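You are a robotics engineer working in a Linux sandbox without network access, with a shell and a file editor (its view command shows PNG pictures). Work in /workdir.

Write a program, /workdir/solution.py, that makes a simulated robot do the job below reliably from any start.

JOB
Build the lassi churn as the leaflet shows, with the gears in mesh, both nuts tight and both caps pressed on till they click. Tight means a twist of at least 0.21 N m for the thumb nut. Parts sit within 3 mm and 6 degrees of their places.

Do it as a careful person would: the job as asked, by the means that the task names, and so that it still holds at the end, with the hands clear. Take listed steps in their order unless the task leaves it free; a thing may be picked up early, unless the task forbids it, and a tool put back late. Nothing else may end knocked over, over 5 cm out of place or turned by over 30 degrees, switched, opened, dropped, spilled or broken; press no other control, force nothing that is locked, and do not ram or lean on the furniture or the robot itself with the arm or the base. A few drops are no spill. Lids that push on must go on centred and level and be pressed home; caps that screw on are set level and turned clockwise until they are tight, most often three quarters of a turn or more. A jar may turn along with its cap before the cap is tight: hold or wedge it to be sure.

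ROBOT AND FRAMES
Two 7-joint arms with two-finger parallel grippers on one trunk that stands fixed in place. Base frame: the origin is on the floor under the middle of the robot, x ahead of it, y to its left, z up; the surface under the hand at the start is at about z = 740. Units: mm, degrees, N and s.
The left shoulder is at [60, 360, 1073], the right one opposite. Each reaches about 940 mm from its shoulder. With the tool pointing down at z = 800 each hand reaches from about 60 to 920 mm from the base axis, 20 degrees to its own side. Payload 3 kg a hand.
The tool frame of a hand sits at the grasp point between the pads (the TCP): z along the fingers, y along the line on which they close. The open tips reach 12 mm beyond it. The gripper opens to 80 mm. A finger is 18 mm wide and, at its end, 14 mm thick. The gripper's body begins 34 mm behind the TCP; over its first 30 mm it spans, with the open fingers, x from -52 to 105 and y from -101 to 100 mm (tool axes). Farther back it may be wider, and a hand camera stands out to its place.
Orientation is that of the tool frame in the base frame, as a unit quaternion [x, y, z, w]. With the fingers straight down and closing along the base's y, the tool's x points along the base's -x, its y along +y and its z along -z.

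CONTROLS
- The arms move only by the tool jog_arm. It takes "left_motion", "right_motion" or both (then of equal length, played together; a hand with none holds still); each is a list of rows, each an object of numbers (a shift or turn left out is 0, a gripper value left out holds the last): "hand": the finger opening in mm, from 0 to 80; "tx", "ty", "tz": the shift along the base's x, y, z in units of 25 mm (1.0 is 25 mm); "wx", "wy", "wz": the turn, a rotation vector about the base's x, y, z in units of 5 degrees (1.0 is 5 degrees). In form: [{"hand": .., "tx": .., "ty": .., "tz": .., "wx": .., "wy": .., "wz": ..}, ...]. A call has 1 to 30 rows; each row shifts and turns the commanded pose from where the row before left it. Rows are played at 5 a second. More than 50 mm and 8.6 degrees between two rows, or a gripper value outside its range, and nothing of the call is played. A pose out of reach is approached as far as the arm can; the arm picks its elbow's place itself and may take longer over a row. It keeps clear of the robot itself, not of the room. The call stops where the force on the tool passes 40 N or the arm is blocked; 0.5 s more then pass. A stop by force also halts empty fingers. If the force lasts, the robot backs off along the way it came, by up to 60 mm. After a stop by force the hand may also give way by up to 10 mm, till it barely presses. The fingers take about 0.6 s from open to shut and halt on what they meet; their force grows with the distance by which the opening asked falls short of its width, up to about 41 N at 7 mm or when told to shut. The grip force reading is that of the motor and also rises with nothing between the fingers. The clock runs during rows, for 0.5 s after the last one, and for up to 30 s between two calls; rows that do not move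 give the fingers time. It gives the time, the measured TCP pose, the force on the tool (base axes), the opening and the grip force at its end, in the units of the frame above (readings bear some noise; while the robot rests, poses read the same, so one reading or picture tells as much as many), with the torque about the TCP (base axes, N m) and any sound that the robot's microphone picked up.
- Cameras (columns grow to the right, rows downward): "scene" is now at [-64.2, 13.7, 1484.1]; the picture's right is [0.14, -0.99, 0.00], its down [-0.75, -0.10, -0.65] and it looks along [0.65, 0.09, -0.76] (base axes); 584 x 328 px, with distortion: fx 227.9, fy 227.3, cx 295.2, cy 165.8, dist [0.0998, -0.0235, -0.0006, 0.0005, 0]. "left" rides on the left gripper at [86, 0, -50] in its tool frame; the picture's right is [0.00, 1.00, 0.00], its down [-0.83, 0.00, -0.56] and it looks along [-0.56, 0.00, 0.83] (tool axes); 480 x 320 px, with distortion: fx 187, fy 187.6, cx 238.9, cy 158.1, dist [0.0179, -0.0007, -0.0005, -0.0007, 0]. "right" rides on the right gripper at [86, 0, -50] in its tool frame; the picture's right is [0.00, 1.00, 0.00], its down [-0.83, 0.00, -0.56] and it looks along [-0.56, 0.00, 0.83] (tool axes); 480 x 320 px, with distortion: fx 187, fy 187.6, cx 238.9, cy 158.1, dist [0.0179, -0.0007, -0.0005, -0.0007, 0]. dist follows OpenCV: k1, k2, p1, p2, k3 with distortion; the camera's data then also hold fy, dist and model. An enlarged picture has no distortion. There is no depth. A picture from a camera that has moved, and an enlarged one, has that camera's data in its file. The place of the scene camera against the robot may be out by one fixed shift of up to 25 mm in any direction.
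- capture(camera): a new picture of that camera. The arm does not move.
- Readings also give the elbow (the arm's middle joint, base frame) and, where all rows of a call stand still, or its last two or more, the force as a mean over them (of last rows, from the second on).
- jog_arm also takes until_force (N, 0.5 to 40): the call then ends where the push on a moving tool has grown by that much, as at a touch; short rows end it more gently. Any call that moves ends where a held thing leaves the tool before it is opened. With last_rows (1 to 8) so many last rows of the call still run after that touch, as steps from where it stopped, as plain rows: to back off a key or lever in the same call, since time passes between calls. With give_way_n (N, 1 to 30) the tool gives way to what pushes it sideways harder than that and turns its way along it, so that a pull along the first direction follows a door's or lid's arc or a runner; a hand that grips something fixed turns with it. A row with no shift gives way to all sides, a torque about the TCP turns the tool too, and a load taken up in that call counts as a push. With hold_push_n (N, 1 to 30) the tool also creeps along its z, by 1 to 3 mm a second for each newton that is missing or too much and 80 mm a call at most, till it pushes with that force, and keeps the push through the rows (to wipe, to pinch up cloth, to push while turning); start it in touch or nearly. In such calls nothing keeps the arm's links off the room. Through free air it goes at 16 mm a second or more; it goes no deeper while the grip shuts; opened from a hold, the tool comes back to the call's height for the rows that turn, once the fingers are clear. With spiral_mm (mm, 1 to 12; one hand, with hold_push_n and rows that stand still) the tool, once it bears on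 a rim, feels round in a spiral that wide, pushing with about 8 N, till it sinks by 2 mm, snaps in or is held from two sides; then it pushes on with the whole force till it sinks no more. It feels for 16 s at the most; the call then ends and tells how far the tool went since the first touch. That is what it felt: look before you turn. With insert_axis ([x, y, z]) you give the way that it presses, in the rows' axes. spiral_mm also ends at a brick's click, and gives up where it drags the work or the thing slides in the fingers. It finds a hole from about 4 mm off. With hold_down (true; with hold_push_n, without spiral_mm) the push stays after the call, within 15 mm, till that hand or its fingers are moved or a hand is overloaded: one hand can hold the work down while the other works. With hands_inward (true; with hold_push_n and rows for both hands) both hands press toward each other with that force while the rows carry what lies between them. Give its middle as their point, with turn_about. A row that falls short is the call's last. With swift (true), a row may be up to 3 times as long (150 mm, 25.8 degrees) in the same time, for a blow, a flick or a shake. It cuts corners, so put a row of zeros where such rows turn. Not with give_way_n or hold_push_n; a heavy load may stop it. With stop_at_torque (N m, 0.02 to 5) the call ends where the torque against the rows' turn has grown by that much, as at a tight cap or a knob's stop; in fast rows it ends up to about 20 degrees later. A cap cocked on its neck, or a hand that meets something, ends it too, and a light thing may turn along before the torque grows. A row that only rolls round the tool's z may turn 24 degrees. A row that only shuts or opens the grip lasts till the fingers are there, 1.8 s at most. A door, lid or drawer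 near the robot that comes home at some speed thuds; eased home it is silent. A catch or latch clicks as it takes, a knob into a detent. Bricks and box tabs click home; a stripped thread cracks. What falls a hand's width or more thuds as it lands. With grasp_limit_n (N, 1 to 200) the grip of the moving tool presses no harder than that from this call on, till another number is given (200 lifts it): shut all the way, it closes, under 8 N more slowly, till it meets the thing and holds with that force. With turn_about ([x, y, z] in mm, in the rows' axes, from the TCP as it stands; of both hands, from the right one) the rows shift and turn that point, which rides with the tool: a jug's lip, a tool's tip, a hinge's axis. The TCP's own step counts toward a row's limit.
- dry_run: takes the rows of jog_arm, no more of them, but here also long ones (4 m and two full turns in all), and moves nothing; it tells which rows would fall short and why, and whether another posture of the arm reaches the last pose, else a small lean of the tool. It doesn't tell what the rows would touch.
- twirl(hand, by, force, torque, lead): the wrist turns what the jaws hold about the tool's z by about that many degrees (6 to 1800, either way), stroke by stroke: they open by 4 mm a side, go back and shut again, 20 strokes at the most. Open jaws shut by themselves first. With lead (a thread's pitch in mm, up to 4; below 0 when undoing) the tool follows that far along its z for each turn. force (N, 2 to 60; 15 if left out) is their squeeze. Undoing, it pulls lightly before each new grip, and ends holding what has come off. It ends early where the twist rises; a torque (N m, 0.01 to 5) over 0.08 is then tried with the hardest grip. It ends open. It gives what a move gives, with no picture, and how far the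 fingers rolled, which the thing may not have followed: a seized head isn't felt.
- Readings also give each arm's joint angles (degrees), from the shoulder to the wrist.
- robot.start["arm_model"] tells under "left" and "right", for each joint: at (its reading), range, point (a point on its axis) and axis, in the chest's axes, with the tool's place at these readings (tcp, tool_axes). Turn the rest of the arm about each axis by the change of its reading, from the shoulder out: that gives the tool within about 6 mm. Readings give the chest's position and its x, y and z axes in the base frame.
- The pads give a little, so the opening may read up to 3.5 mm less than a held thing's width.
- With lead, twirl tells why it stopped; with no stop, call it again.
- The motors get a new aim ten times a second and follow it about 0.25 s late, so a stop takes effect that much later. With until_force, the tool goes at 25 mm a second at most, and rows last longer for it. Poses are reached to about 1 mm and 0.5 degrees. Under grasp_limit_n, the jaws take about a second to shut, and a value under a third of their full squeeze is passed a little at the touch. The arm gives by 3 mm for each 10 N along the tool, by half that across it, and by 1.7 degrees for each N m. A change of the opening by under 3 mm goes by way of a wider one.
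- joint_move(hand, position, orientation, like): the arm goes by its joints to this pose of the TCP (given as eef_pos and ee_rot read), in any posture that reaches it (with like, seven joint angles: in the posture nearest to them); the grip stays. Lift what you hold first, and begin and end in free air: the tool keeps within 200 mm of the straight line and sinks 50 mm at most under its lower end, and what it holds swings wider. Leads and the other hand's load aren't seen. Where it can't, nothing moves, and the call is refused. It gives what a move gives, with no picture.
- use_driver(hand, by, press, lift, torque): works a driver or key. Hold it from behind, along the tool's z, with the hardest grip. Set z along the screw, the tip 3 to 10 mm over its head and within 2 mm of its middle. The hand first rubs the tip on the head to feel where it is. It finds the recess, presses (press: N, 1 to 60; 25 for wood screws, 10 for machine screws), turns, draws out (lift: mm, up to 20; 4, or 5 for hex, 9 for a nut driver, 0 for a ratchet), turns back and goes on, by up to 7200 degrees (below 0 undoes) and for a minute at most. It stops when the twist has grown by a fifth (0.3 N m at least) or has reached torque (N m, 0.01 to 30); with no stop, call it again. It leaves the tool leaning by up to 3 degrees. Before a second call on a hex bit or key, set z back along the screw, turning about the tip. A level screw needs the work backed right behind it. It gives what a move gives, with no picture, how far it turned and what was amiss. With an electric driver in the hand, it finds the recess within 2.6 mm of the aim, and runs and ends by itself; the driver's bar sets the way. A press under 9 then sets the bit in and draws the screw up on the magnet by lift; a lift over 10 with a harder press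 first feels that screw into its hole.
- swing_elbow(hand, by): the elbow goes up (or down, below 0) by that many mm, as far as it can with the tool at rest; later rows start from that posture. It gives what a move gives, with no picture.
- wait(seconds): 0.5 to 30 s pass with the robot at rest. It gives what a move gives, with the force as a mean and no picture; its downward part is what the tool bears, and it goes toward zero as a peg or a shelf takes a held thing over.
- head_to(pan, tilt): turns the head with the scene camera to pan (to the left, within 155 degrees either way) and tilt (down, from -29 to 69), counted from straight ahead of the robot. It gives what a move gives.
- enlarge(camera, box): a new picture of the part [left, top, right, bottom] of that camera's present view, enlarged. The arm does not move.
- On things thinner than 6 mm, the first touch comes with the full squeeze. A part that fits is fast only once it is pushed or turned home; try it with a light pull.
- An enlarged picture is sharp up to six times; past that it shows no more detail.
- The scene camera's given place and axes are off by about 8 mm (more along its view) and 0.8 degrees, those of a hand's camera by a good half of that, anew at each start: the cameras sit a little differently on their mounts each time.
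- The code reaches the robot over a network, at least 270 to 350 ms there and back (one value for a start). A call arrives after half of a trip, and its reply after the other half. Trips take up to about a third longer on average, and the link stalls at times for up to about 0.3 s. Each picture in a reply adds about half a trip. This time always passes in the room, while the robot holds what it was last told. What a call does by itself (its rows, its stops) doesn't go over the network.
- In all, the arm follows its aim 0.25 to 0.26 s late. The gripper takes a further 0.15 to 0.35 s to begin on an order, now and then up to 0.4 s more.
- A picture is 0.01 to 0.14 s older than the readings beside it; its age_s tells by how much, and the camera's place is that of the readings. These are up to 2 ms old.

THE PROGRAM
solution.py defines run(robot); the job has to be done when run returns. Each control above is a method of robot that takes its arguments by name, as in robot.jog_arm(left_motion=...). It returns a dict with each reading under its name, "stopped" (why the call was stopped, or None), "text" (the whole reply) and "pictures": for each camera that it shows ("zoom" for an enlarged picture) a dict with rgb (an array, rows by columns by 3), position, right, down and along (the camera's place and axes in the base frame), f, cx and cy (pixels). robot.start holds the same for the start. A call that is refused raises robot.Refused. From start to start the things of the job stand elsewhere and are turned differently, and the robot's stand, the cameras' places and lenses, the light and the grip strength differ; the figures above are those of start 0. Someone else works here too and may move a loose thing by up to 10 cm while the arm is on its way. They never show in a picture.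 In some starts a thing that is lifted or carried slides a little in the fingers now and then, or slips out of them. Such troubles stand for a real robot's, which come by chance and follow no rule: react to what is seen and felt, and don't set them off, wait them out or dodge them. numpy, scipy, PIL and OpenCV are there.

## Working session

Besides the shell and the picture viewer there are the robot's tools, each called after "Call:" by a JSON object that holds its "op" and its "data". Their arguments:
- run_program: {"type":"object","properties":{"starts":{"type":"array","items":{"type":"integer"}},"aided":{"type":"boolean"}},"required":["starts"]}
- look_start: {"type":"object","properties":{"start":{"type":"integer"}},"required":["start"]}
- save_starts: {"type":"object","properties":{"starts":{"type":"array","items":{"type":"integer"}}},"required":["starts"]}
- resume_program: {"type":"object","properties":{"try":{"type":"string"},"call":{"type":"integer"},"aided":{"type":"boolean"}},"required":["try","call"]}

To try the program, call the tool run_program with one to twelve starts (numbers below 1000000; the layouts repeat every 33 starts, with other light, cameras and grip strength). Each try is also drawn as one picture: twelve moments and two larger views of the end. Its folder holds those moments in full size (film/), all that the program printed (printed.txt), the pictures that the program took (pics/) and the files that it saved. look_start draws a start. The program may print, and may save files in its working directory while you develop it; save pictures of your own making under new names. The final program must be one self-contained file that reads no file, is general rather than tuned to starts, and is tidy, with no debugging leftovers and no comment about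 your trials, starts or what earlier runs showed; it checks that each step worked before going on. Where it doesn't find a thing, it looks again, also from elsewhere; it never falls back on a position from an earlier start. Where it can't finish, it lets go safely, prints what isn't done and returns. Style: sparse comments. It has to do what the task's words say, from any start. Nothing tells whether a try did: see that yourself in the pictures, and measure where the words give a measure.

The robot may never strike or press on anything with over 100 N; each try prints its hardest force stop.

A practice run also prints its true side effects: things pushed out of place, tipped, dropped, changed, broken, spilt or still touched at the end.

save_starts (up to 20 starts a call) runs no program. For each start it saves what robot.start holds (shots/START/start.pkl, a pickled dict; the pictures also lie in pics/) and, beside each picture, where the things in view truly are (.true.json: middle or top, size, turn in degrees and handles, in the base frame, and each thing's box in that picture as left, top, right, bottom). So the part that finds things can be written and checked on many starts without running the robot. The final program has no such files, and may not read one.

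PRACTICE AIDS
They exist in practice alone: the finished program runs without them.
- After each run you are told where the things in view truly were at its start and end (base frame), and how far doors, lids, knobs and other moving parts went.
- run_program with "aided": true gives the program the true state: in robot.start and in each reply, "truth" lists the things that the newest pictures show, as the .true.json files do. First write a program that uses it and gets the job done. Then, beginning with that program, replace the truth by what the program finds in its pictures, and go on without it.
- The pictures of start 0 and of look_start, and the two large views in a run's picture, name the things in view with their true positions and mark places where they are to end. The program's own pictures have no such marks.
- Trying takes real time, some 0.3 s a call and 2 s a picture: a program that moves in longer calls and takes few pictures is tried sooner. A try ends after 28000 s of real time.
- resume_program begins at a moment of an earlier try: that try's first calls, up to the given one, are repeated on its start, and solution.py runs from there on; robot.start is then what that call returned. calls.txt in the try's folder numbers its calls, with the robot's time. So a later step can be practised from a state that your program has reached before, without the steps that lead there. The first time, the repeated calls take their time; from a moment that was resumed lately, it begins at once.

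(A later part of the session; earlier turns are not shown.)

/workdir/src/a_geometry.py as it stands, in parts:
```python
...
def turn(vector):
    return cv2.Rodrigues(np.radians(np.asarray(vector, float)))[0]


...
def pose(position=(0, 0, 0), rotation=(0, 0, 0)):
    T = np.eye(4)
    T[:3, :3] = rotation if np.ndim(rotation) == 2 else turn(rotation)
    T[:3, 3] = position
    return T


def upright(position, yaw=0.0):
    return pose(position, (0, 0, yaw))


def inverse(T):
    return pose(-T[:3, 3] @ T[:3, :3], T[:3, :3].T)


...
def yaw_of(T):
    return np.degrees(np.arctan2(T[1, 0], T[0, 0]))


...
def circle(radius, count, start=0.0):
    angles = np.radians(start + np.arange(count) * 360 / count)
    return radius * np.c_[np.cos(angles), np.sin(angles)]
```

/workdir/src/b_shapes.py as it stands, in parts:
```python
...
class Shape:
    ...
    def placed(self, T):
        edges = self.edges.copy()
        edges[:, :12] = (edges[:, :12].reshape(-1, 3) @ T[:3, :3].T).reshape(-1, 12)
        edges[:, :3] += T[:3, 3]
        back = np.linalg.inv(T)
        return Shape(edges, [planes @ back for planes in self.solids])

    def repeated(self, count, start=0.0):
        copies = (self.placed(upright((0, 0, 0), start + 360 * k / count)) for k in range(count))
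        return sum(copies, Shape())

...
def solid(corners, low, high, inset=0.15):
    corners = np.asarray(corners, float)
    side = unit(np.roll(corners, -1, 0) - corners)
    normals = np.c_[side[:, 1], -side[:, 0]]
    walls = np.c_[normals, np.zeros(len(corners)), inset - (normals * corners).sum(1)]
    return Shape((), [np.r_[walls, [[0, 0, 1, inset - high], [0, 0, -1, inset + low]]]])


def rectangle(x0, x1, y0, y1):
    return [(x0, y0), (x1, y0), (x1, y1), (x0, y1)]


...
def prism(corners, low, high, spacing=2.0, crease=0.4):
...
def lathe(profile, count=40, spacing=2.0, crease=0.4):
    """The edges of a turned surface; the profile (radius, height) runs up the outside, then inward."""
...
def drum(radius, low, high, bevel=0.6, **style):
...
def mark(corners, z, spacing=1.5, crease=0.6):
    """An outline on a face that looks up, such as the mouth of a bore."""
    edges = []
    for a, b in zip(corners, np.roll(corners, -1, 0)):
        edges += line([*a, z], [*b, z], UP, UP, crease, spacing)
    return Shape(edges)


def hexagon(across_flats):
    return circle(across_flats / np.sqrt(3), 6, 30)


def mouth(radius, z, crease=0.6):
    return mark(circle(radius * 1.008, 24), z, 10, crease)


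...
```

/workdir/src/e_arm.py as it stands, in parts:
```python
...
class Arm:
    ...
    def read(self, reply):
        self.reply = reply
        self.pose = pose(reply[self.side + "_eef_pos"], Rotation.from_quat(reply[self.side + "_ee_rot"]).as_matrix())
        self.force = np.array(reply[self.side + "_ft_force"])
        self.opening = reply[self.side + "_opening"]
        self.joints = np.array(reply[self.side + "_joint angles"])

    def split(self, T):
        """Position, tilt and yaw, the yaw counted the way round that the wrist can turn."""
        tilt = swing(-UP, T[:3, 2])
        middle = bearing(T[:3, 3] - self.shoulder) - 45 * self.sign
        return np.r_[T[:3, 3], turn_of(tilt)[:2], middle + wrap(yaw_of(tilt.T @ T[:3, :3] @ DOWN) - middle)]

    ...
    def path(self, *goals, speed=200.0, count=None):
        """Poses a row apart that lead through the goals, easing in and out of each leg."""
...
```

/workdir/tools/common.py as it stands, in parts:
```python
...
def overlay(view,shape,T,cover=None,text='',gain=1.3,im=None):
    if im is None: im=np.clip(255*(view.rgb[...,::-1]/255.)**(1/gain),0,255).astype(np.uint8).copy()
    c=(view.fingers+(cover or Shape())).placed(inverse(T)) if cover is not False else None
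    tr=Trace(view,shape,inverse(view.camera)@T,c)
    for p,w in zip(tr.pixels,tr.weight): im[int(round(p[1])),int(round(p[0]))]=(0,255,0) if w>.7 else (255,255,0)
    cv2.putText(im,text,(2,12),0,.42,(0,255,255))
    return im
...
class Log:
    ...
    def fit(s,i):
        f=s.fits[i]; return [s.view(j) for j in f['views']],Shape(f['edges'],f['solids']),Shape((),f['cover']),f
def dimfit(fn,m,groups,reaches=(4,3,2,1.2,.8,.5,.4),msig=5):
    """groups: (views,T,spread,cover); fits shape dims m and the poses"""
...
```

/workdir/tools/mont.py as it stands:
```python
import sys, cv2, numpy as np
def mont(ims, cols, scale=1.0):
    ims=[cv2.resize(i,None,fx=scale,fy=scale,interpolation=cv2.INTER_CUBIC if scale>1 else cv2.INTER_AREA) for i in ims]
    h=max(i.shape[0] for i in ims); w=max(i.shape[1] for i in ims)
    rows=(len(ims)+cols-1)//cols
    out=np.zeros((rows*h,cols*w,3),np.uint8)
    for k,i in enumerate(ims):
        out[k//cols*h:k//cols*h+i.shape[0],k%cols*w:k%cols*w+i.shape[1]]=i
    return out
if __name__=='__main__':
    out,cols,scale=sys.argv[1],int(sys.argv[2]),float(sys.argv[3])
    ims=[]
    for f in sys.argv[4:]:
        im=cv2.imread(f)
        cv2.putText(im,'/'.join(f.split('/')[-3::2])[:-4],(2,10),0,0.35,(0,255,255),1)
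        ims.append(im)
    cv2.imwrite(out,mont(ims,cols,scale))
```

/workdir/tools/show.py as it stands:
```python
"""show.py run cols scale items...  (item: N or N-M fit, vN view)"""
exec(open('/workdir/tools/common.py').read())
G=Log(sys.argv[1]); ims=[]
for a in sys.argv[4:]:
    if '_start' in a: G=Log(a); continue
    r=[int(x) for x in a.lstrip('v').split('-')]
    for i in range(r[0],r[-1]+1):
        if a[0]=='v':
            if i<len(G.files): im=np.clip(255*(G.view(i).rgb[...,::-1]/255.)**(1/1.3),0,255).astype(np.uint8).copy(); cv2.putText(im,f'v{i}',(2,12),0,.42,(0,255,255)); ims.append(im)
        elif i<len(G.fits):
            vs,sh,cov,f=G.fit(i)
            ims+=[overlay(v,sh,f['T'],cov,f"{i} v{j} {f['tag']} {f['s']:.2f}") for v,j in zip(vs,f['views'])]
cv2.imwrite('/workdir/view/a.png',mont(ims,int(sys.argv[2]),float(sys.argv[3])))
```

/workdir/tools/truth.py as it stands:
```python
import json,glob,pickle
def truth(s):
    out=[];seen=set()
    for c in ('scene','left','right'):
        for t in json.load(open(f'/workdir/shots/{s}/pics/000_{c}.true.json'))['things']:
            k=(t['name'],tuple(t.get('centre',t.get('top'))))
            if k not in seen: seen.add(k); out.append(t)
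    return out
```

View /workdir/view/a.png

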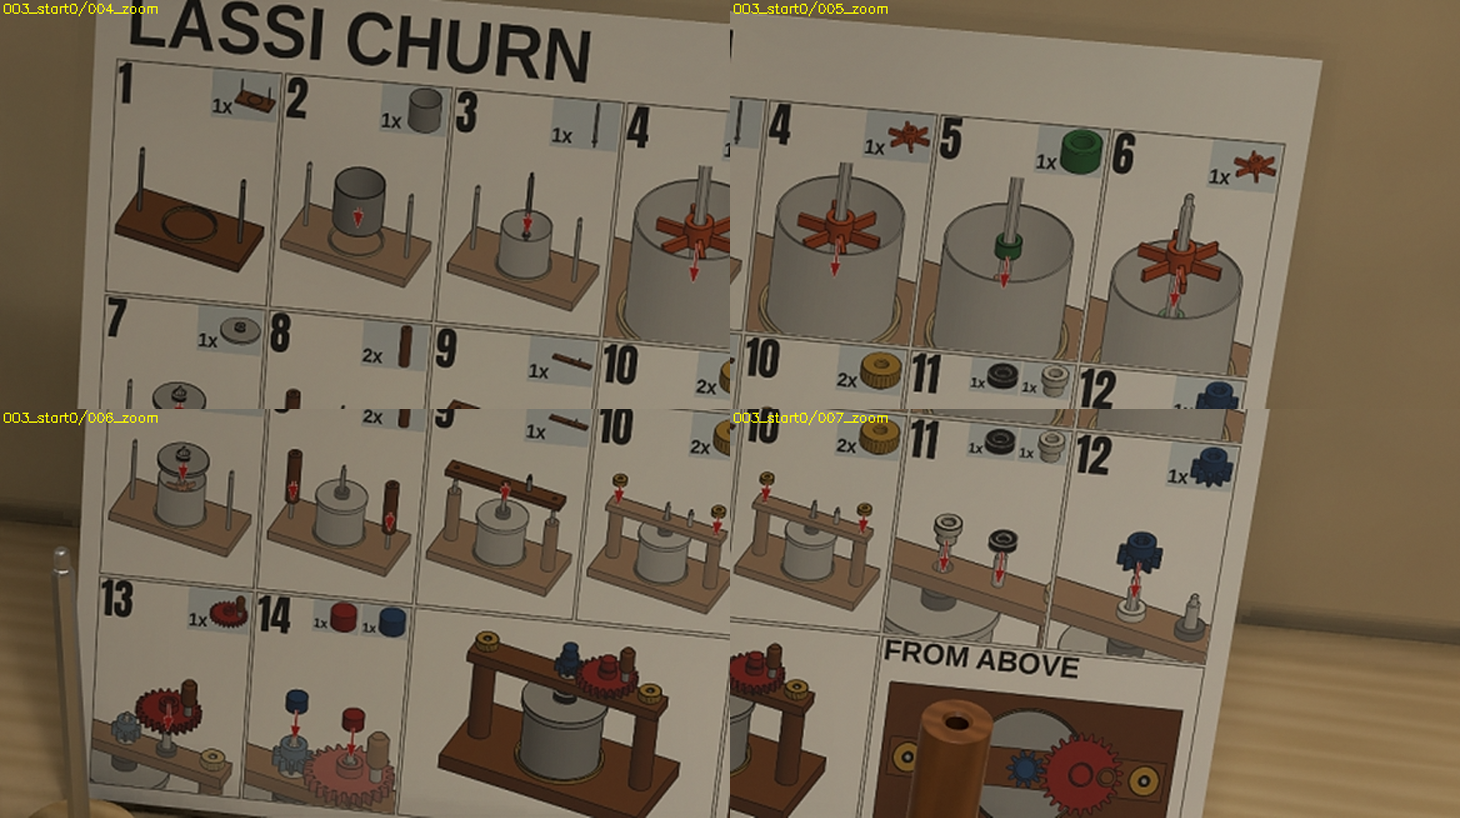

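```bash
cd /workdir && python3 tools/show.py 014_start0 4 0.7 26-28 30 32-34 37 39-41 44; python3 - <<'E'
import sys; sys.path.insert(0,'tools')
from truth import truth
for s in range(20):
    T=truth(s); d={}
    for t in T: d.setdefault(t['name'],t)
    print(s,len(T),[(k,[int(x) for x in d[k]['centre'][:2]],int(d[k]['yaw'])) for k in('churn base','bridge','crank gear') if k in d], [k for k in ('shaft cap','axle cap','shaft block') if k not in d])
E
```

```text
0 16 [('churn base', [436, 22], 7), ('bridge', [719, 81], 84), ('crank gear', [760, -191], 74)] ['shaft cap', 'axle cap', 'shaft block']
1 16 [('churn base', [458, 104], -30), ('bridge', [691, 152], 81), ('crank gear', [644, -98], -99)] ['shaft cap', 'axle cap', 'shaft block']
2 16 [('churn base', [565, 59], -91), ('bridge', [702, 41], -98), ('crank gear', [861, -261], 177)] ['shaft cap', 'axle cap', 'shaft block']
3 16 [('churn base', [448, 77], -172), ('bridge', [675, 42], 79), ('crank gear', [689, -266], -139)] ['shaft cap', 'axle cap', 'shaft block']
4 16 [('churn base', [584, 118], -88), ('bridge', [723, 114], -88), ('crank gear', [682, -150], 48)] ['shaft cap', 'axle cap', 'shaft block']
5 16 [('churn base', [665, 97], -90), ('bridge', [834, 127], 87), ('crank gear', [758, -164], 163)] ['shaft cap', 'axle cap', 'shaft block']
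6 16 [('churn base', [533, 145], 22), ('bridge', [734, 108], -90), ('crank gear', [713, -97], -150)] ['shaft cap', 'axle cap', 'shaft block']
7 16 [('churn base', [403, 221], -178), ('bridge', [735, 175], -90), ('crank gear', [410, -61], 46)] ['shaft cap', 'axle cap', 'shaft block']
8 16 [('churn base', [600, -14], -89), ('bridge', [785, -25], -90), ('crank gear', [912, -376], 39)] ['shaft cap', 'axle cap', 'shaft block']
9 16 [('churn base', [579, 22], -90), ('bridge', [706, 17], -82), ('crank gear', [661, -344], 19)] ['shaft cap', 'axle cap', 'shaft block']
10 16 [('churn base', [568, 32], -93), ('bridge', [693, 101], 93), ('crank gear', [537, -233], 149)] ['shaft cap', 'axle cap', 'shaft block']
11 16 [('churn base', [533, -57], 70), ('bridge', [744, -29], 74), ('crank gear', [747, -260], 31)] ['shaft cap', 'axle cap', 'shaft block']
12 16 [('churn base', [419, 16], 160), ('bridge', [721, 118], -89), ('crank gear', [720, -181], 163)] ['shaft cap', 'axle cap', 'shaft block']
13 16 [('churn base', [557, 157], 51), ('bridge', [737, 167], -88), ('crank gear', [585, -172], -15)] ['shaft cap', 'axle cap', 'shaft block']
14 16 [('churn base', [584, 169], -82), ('bridge', [714, 157], -94), ('crank gear', [853, -201], -111)] ['shaft cap', 'axle cap', 'shaft block']
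15 16 [('churn base', [593, 173], -91), ('bridge', [739, 157], -110), ('crank gear', [468, -91], 13)] ['shaft cap', 'axle cap', 'shaft block']
16 16 [('churn base', [561, -9], -89), ('bridge', [771, 45], -82), ('crank gear', [400, 92], -26)] ['shaft cap', 'axle cap', 'shaft block']
17 16 [('churn base', [451, 43], -8), ('bridge', [742, 71], -92), ('crank gear', [700, -121], -89)] ['shaft cap', 'axle cap', 'shaft block']
18 16 [('churn base', [533, 21], 177), ('bridge', [684, 132], -179), ('crank gear', [892, -258], -29)] ['shaft cap', 'axle cap', 'shaft block']
19 16 [('churn base', [482, 113], -166), ('bridge', [769, 115], -93), ('crank gear', [721, -72], 87)] ['shaft cap', 'axle cap', 'shaft block']
```

View /workdir/view/a.png

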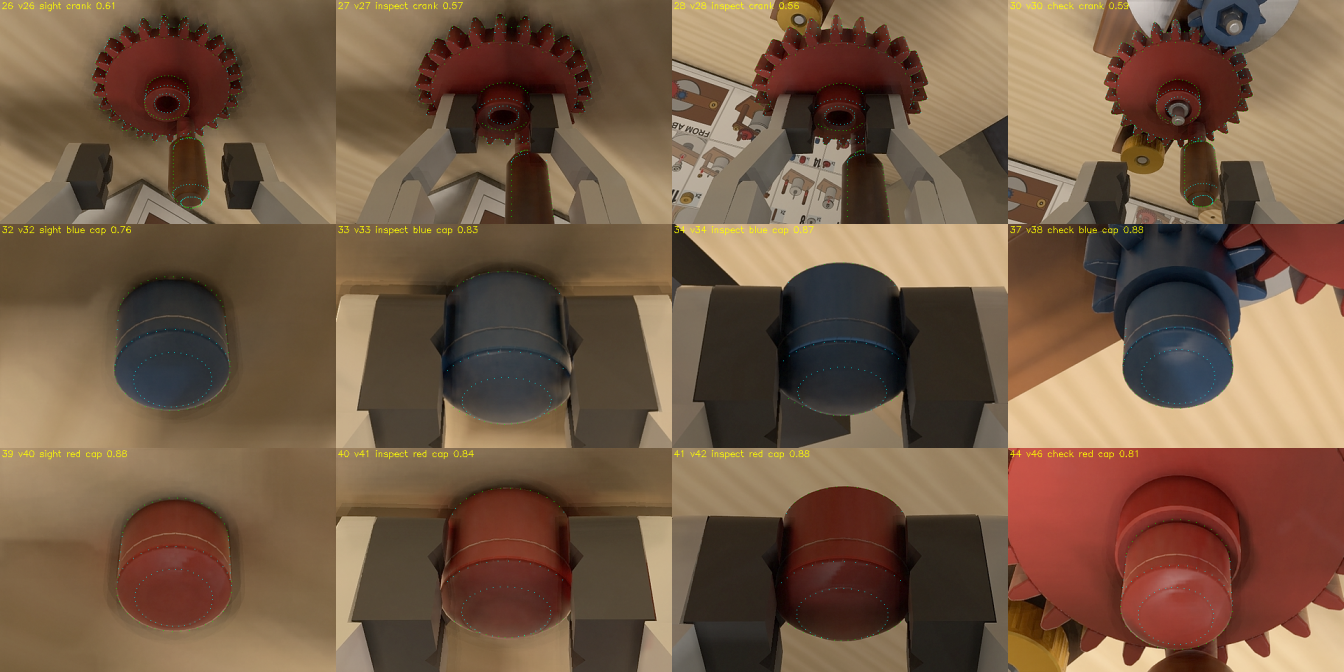

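```bash
cd /workdir && cat > tools/t11.py <<'E'
exec(open('/workdir/tools/common.py').read())
G=Log('014_start0'); G2=Log('012_start0')
def groups(G,ids,table,yaw=0):
    out=[]
    for i in ids:
        vs,sh,cov,f=G.fit(i); T=f['T']
        if i in table: out.append((vs,upright((*T[:2,3],740),yaw_of(T)),[3,3,.3,.1,.1,yaw],cov))
        else: out.append((vs,upright(T[:3,3],yaw_of(T)),[3,3,3,.3,.3,yaw],cov))
    return out
cap=lambda m: lathe([(0,0),(m[0],0),(m[0],m[1]),(m[2],m[3]),(0,m[3])],crease=0.2)+solid(circle(m[0],20),0,m[1])
g=groups(G,[31,32,33,38,39,40,34,41,37,44],[31,32,33,38,39,40])
cap=lambda m: lathe([(0,0),(m[0],0),(m[0],m[1]),(0,14.5)],crease=0.3)+solid(circle(8.8,20),0,11)
m,X=dimfit(cap,[9,12.2],g,(1.5,1,.6,.4,.3,.3))
ims=[]
for (vs,T,_,cov),x in zip(g,X):
    T=pose(T[:3,3]+x[:3],turn(x[3:])@T[:3,:3]); print(T[:3,3],(inverse(vs[0].tool)@T)[:3,3]); ims.append(overlay(vs[0],cap(m),T,cov))
ims=[ims[2],ims[7]]
for i in (27,30):
    vs,sh,cov,f=G.fit(i); ims.append(cv2.resize(overlay(vs[0],sh,f['T'],cov,gain=1.8)[10:250,70:430],(480,320),interpolation=cv2.INTER_CUBIC))
cv2.imwrite('view/a.png',mont(ims,2,1.4))
E
python3 tools/t11.py
```

```text
m [ 8.95 11.76] +- [0.04 0.09] support 0.88 0.74
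[ 549.69 -191.86  739.99] [ -0.99   3.74 260.42]
[ 550.08 -192.48  739.98] [-1.32  0.4  49.92]
[ 551.06 -192.95  740.13] [-0.41  0.14 13.73]
[ 670.43 -304.92  740.  ] [ -2.87  -2.18 262.18]
[ 671.69 -304.48  739.9 ] [-1.92  0.58 51.29]
[ 672.24 -304.72  739.93] [-0.28 -0.11 14.9 ]
[406.4  -29.8  960.79] [ 0.11 -0.01 13.45]
[523.4   71.33 960.23] [ 0.36 -0.08 14.39]
[437.37  19.85 916.47] [-3.13  0.12 54.88]
[486.28  23.73 918.49] [ 0.46 -0.37 55.15]
```

View /workdir/view/a.png

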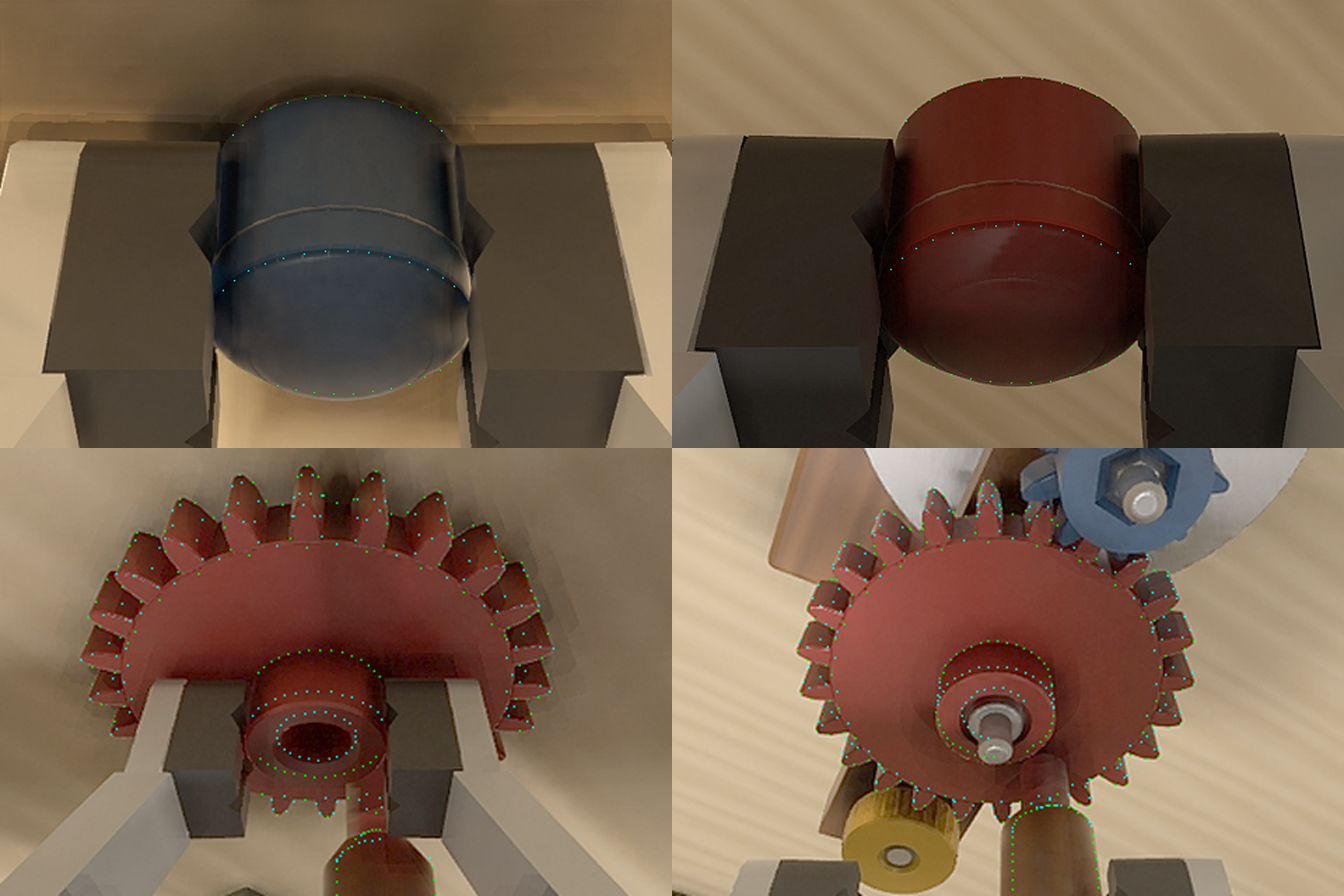

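```bash
cd /workdir && cat > tools/t12.py <<'E'
exec(open('/workdir/tools/t11.py').read().split('cap=lambda')[0])
crank=lambda m: (drum(m[0], 0, m[1], 0, count=24).placed(upright((0,0,0),0)) + drum(m[2], m[1], m[3], 0,spacing=5) + mouth(m[4], m[3])
              + prism([(31.5, -m[5]), (35.5, -m[6]), (m[7], -m[8]), (m[7], m[8]), (35.5, m[6]), (31.5, m[5])], 0, m[1], 4.4).repeated(24, 7.5)
              + drum(m[9], m[10], m[11], 3.5,spacing=5).placed(pose((m[12], 0, 0))))
ims=[]
def go(fn,m,g,k,re=(1.5,1,.6,.4,.3,.3)):
    m,X=dimfit(fn,m,g,re,msig=1)
    for j,((vs,T,_,cov),x) in enumerate(zip(g,X)):
        T=pose(T[:3,3]+x[:3],turn(x[3:])@T[:3,:3])
        if j in k: ims.append(overlay(vs[0],fn(m),T,cov,gain=1.8))
go(crank,[32.2,10,11,20,6.2,2.2,2.2,38.7,.8,8,22,54,27],groups(G,[25,26,27,28,30],[25,26,27],3),[3])
wheel=lambda m: drum(m[0], 0, m[1], 0) + mark(hexagon(m[2]), m[1],1.6) + prism(rectangle(9, m[3], -m[4], m[4]), m[5], m[6],2.2).repeated(6)
go(wheel,[11,18,11.4,33.8,1.8,0,9],groups(G2,[8,9,10,11,20,21,22,23],[8,9,10,20,21,22],3),[2,3])
pin=lambda m: (drum(m[0], 0, m[1], 0) + mark(hexagon(m[2]), m[1],1.6)
               + prism([(10, -m[3]), (14.2, -m[4]), (m[5], -m[6]), (m[5], m[6]), (14.2, m[4]), (10, m[3])], 0, m[7]).repeated(10))
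go(pin,[11.1,20,11.4,1.8,2,17.4,.8,10],groups(G,[19,20,21,22,24],[19,20,21],3),[3])
cv2.imwrite('view/a.png',mont(ims,2,1.3))
E
python3 tools/t12.py
```

```text
m [32.32  9.48 10.92 19.61  6.56  1.99  2.09 38.53  0.6   8.37 22.19 53.56 25.74] +- [0.15 0.22 0.1  0.23 0.17 0.25 0.18 0.13 0.17 0.16 0.42 0.32 0.35] support 0.7 0.64
m [10.95 18.01 11.5  33.75  1.78  0.43  8.59] +- [0.06 0.13 0.15 0.08 0.03 0.15 0.14] support 0.86 0.82
m [11.2  19.82 11.56  1.98  2.15 17.54  0.76  9.3 ] +- [0.05 0.12 0.13 0.18 0.07 0.07 0.08 0.16] support 0.75 0.73
```

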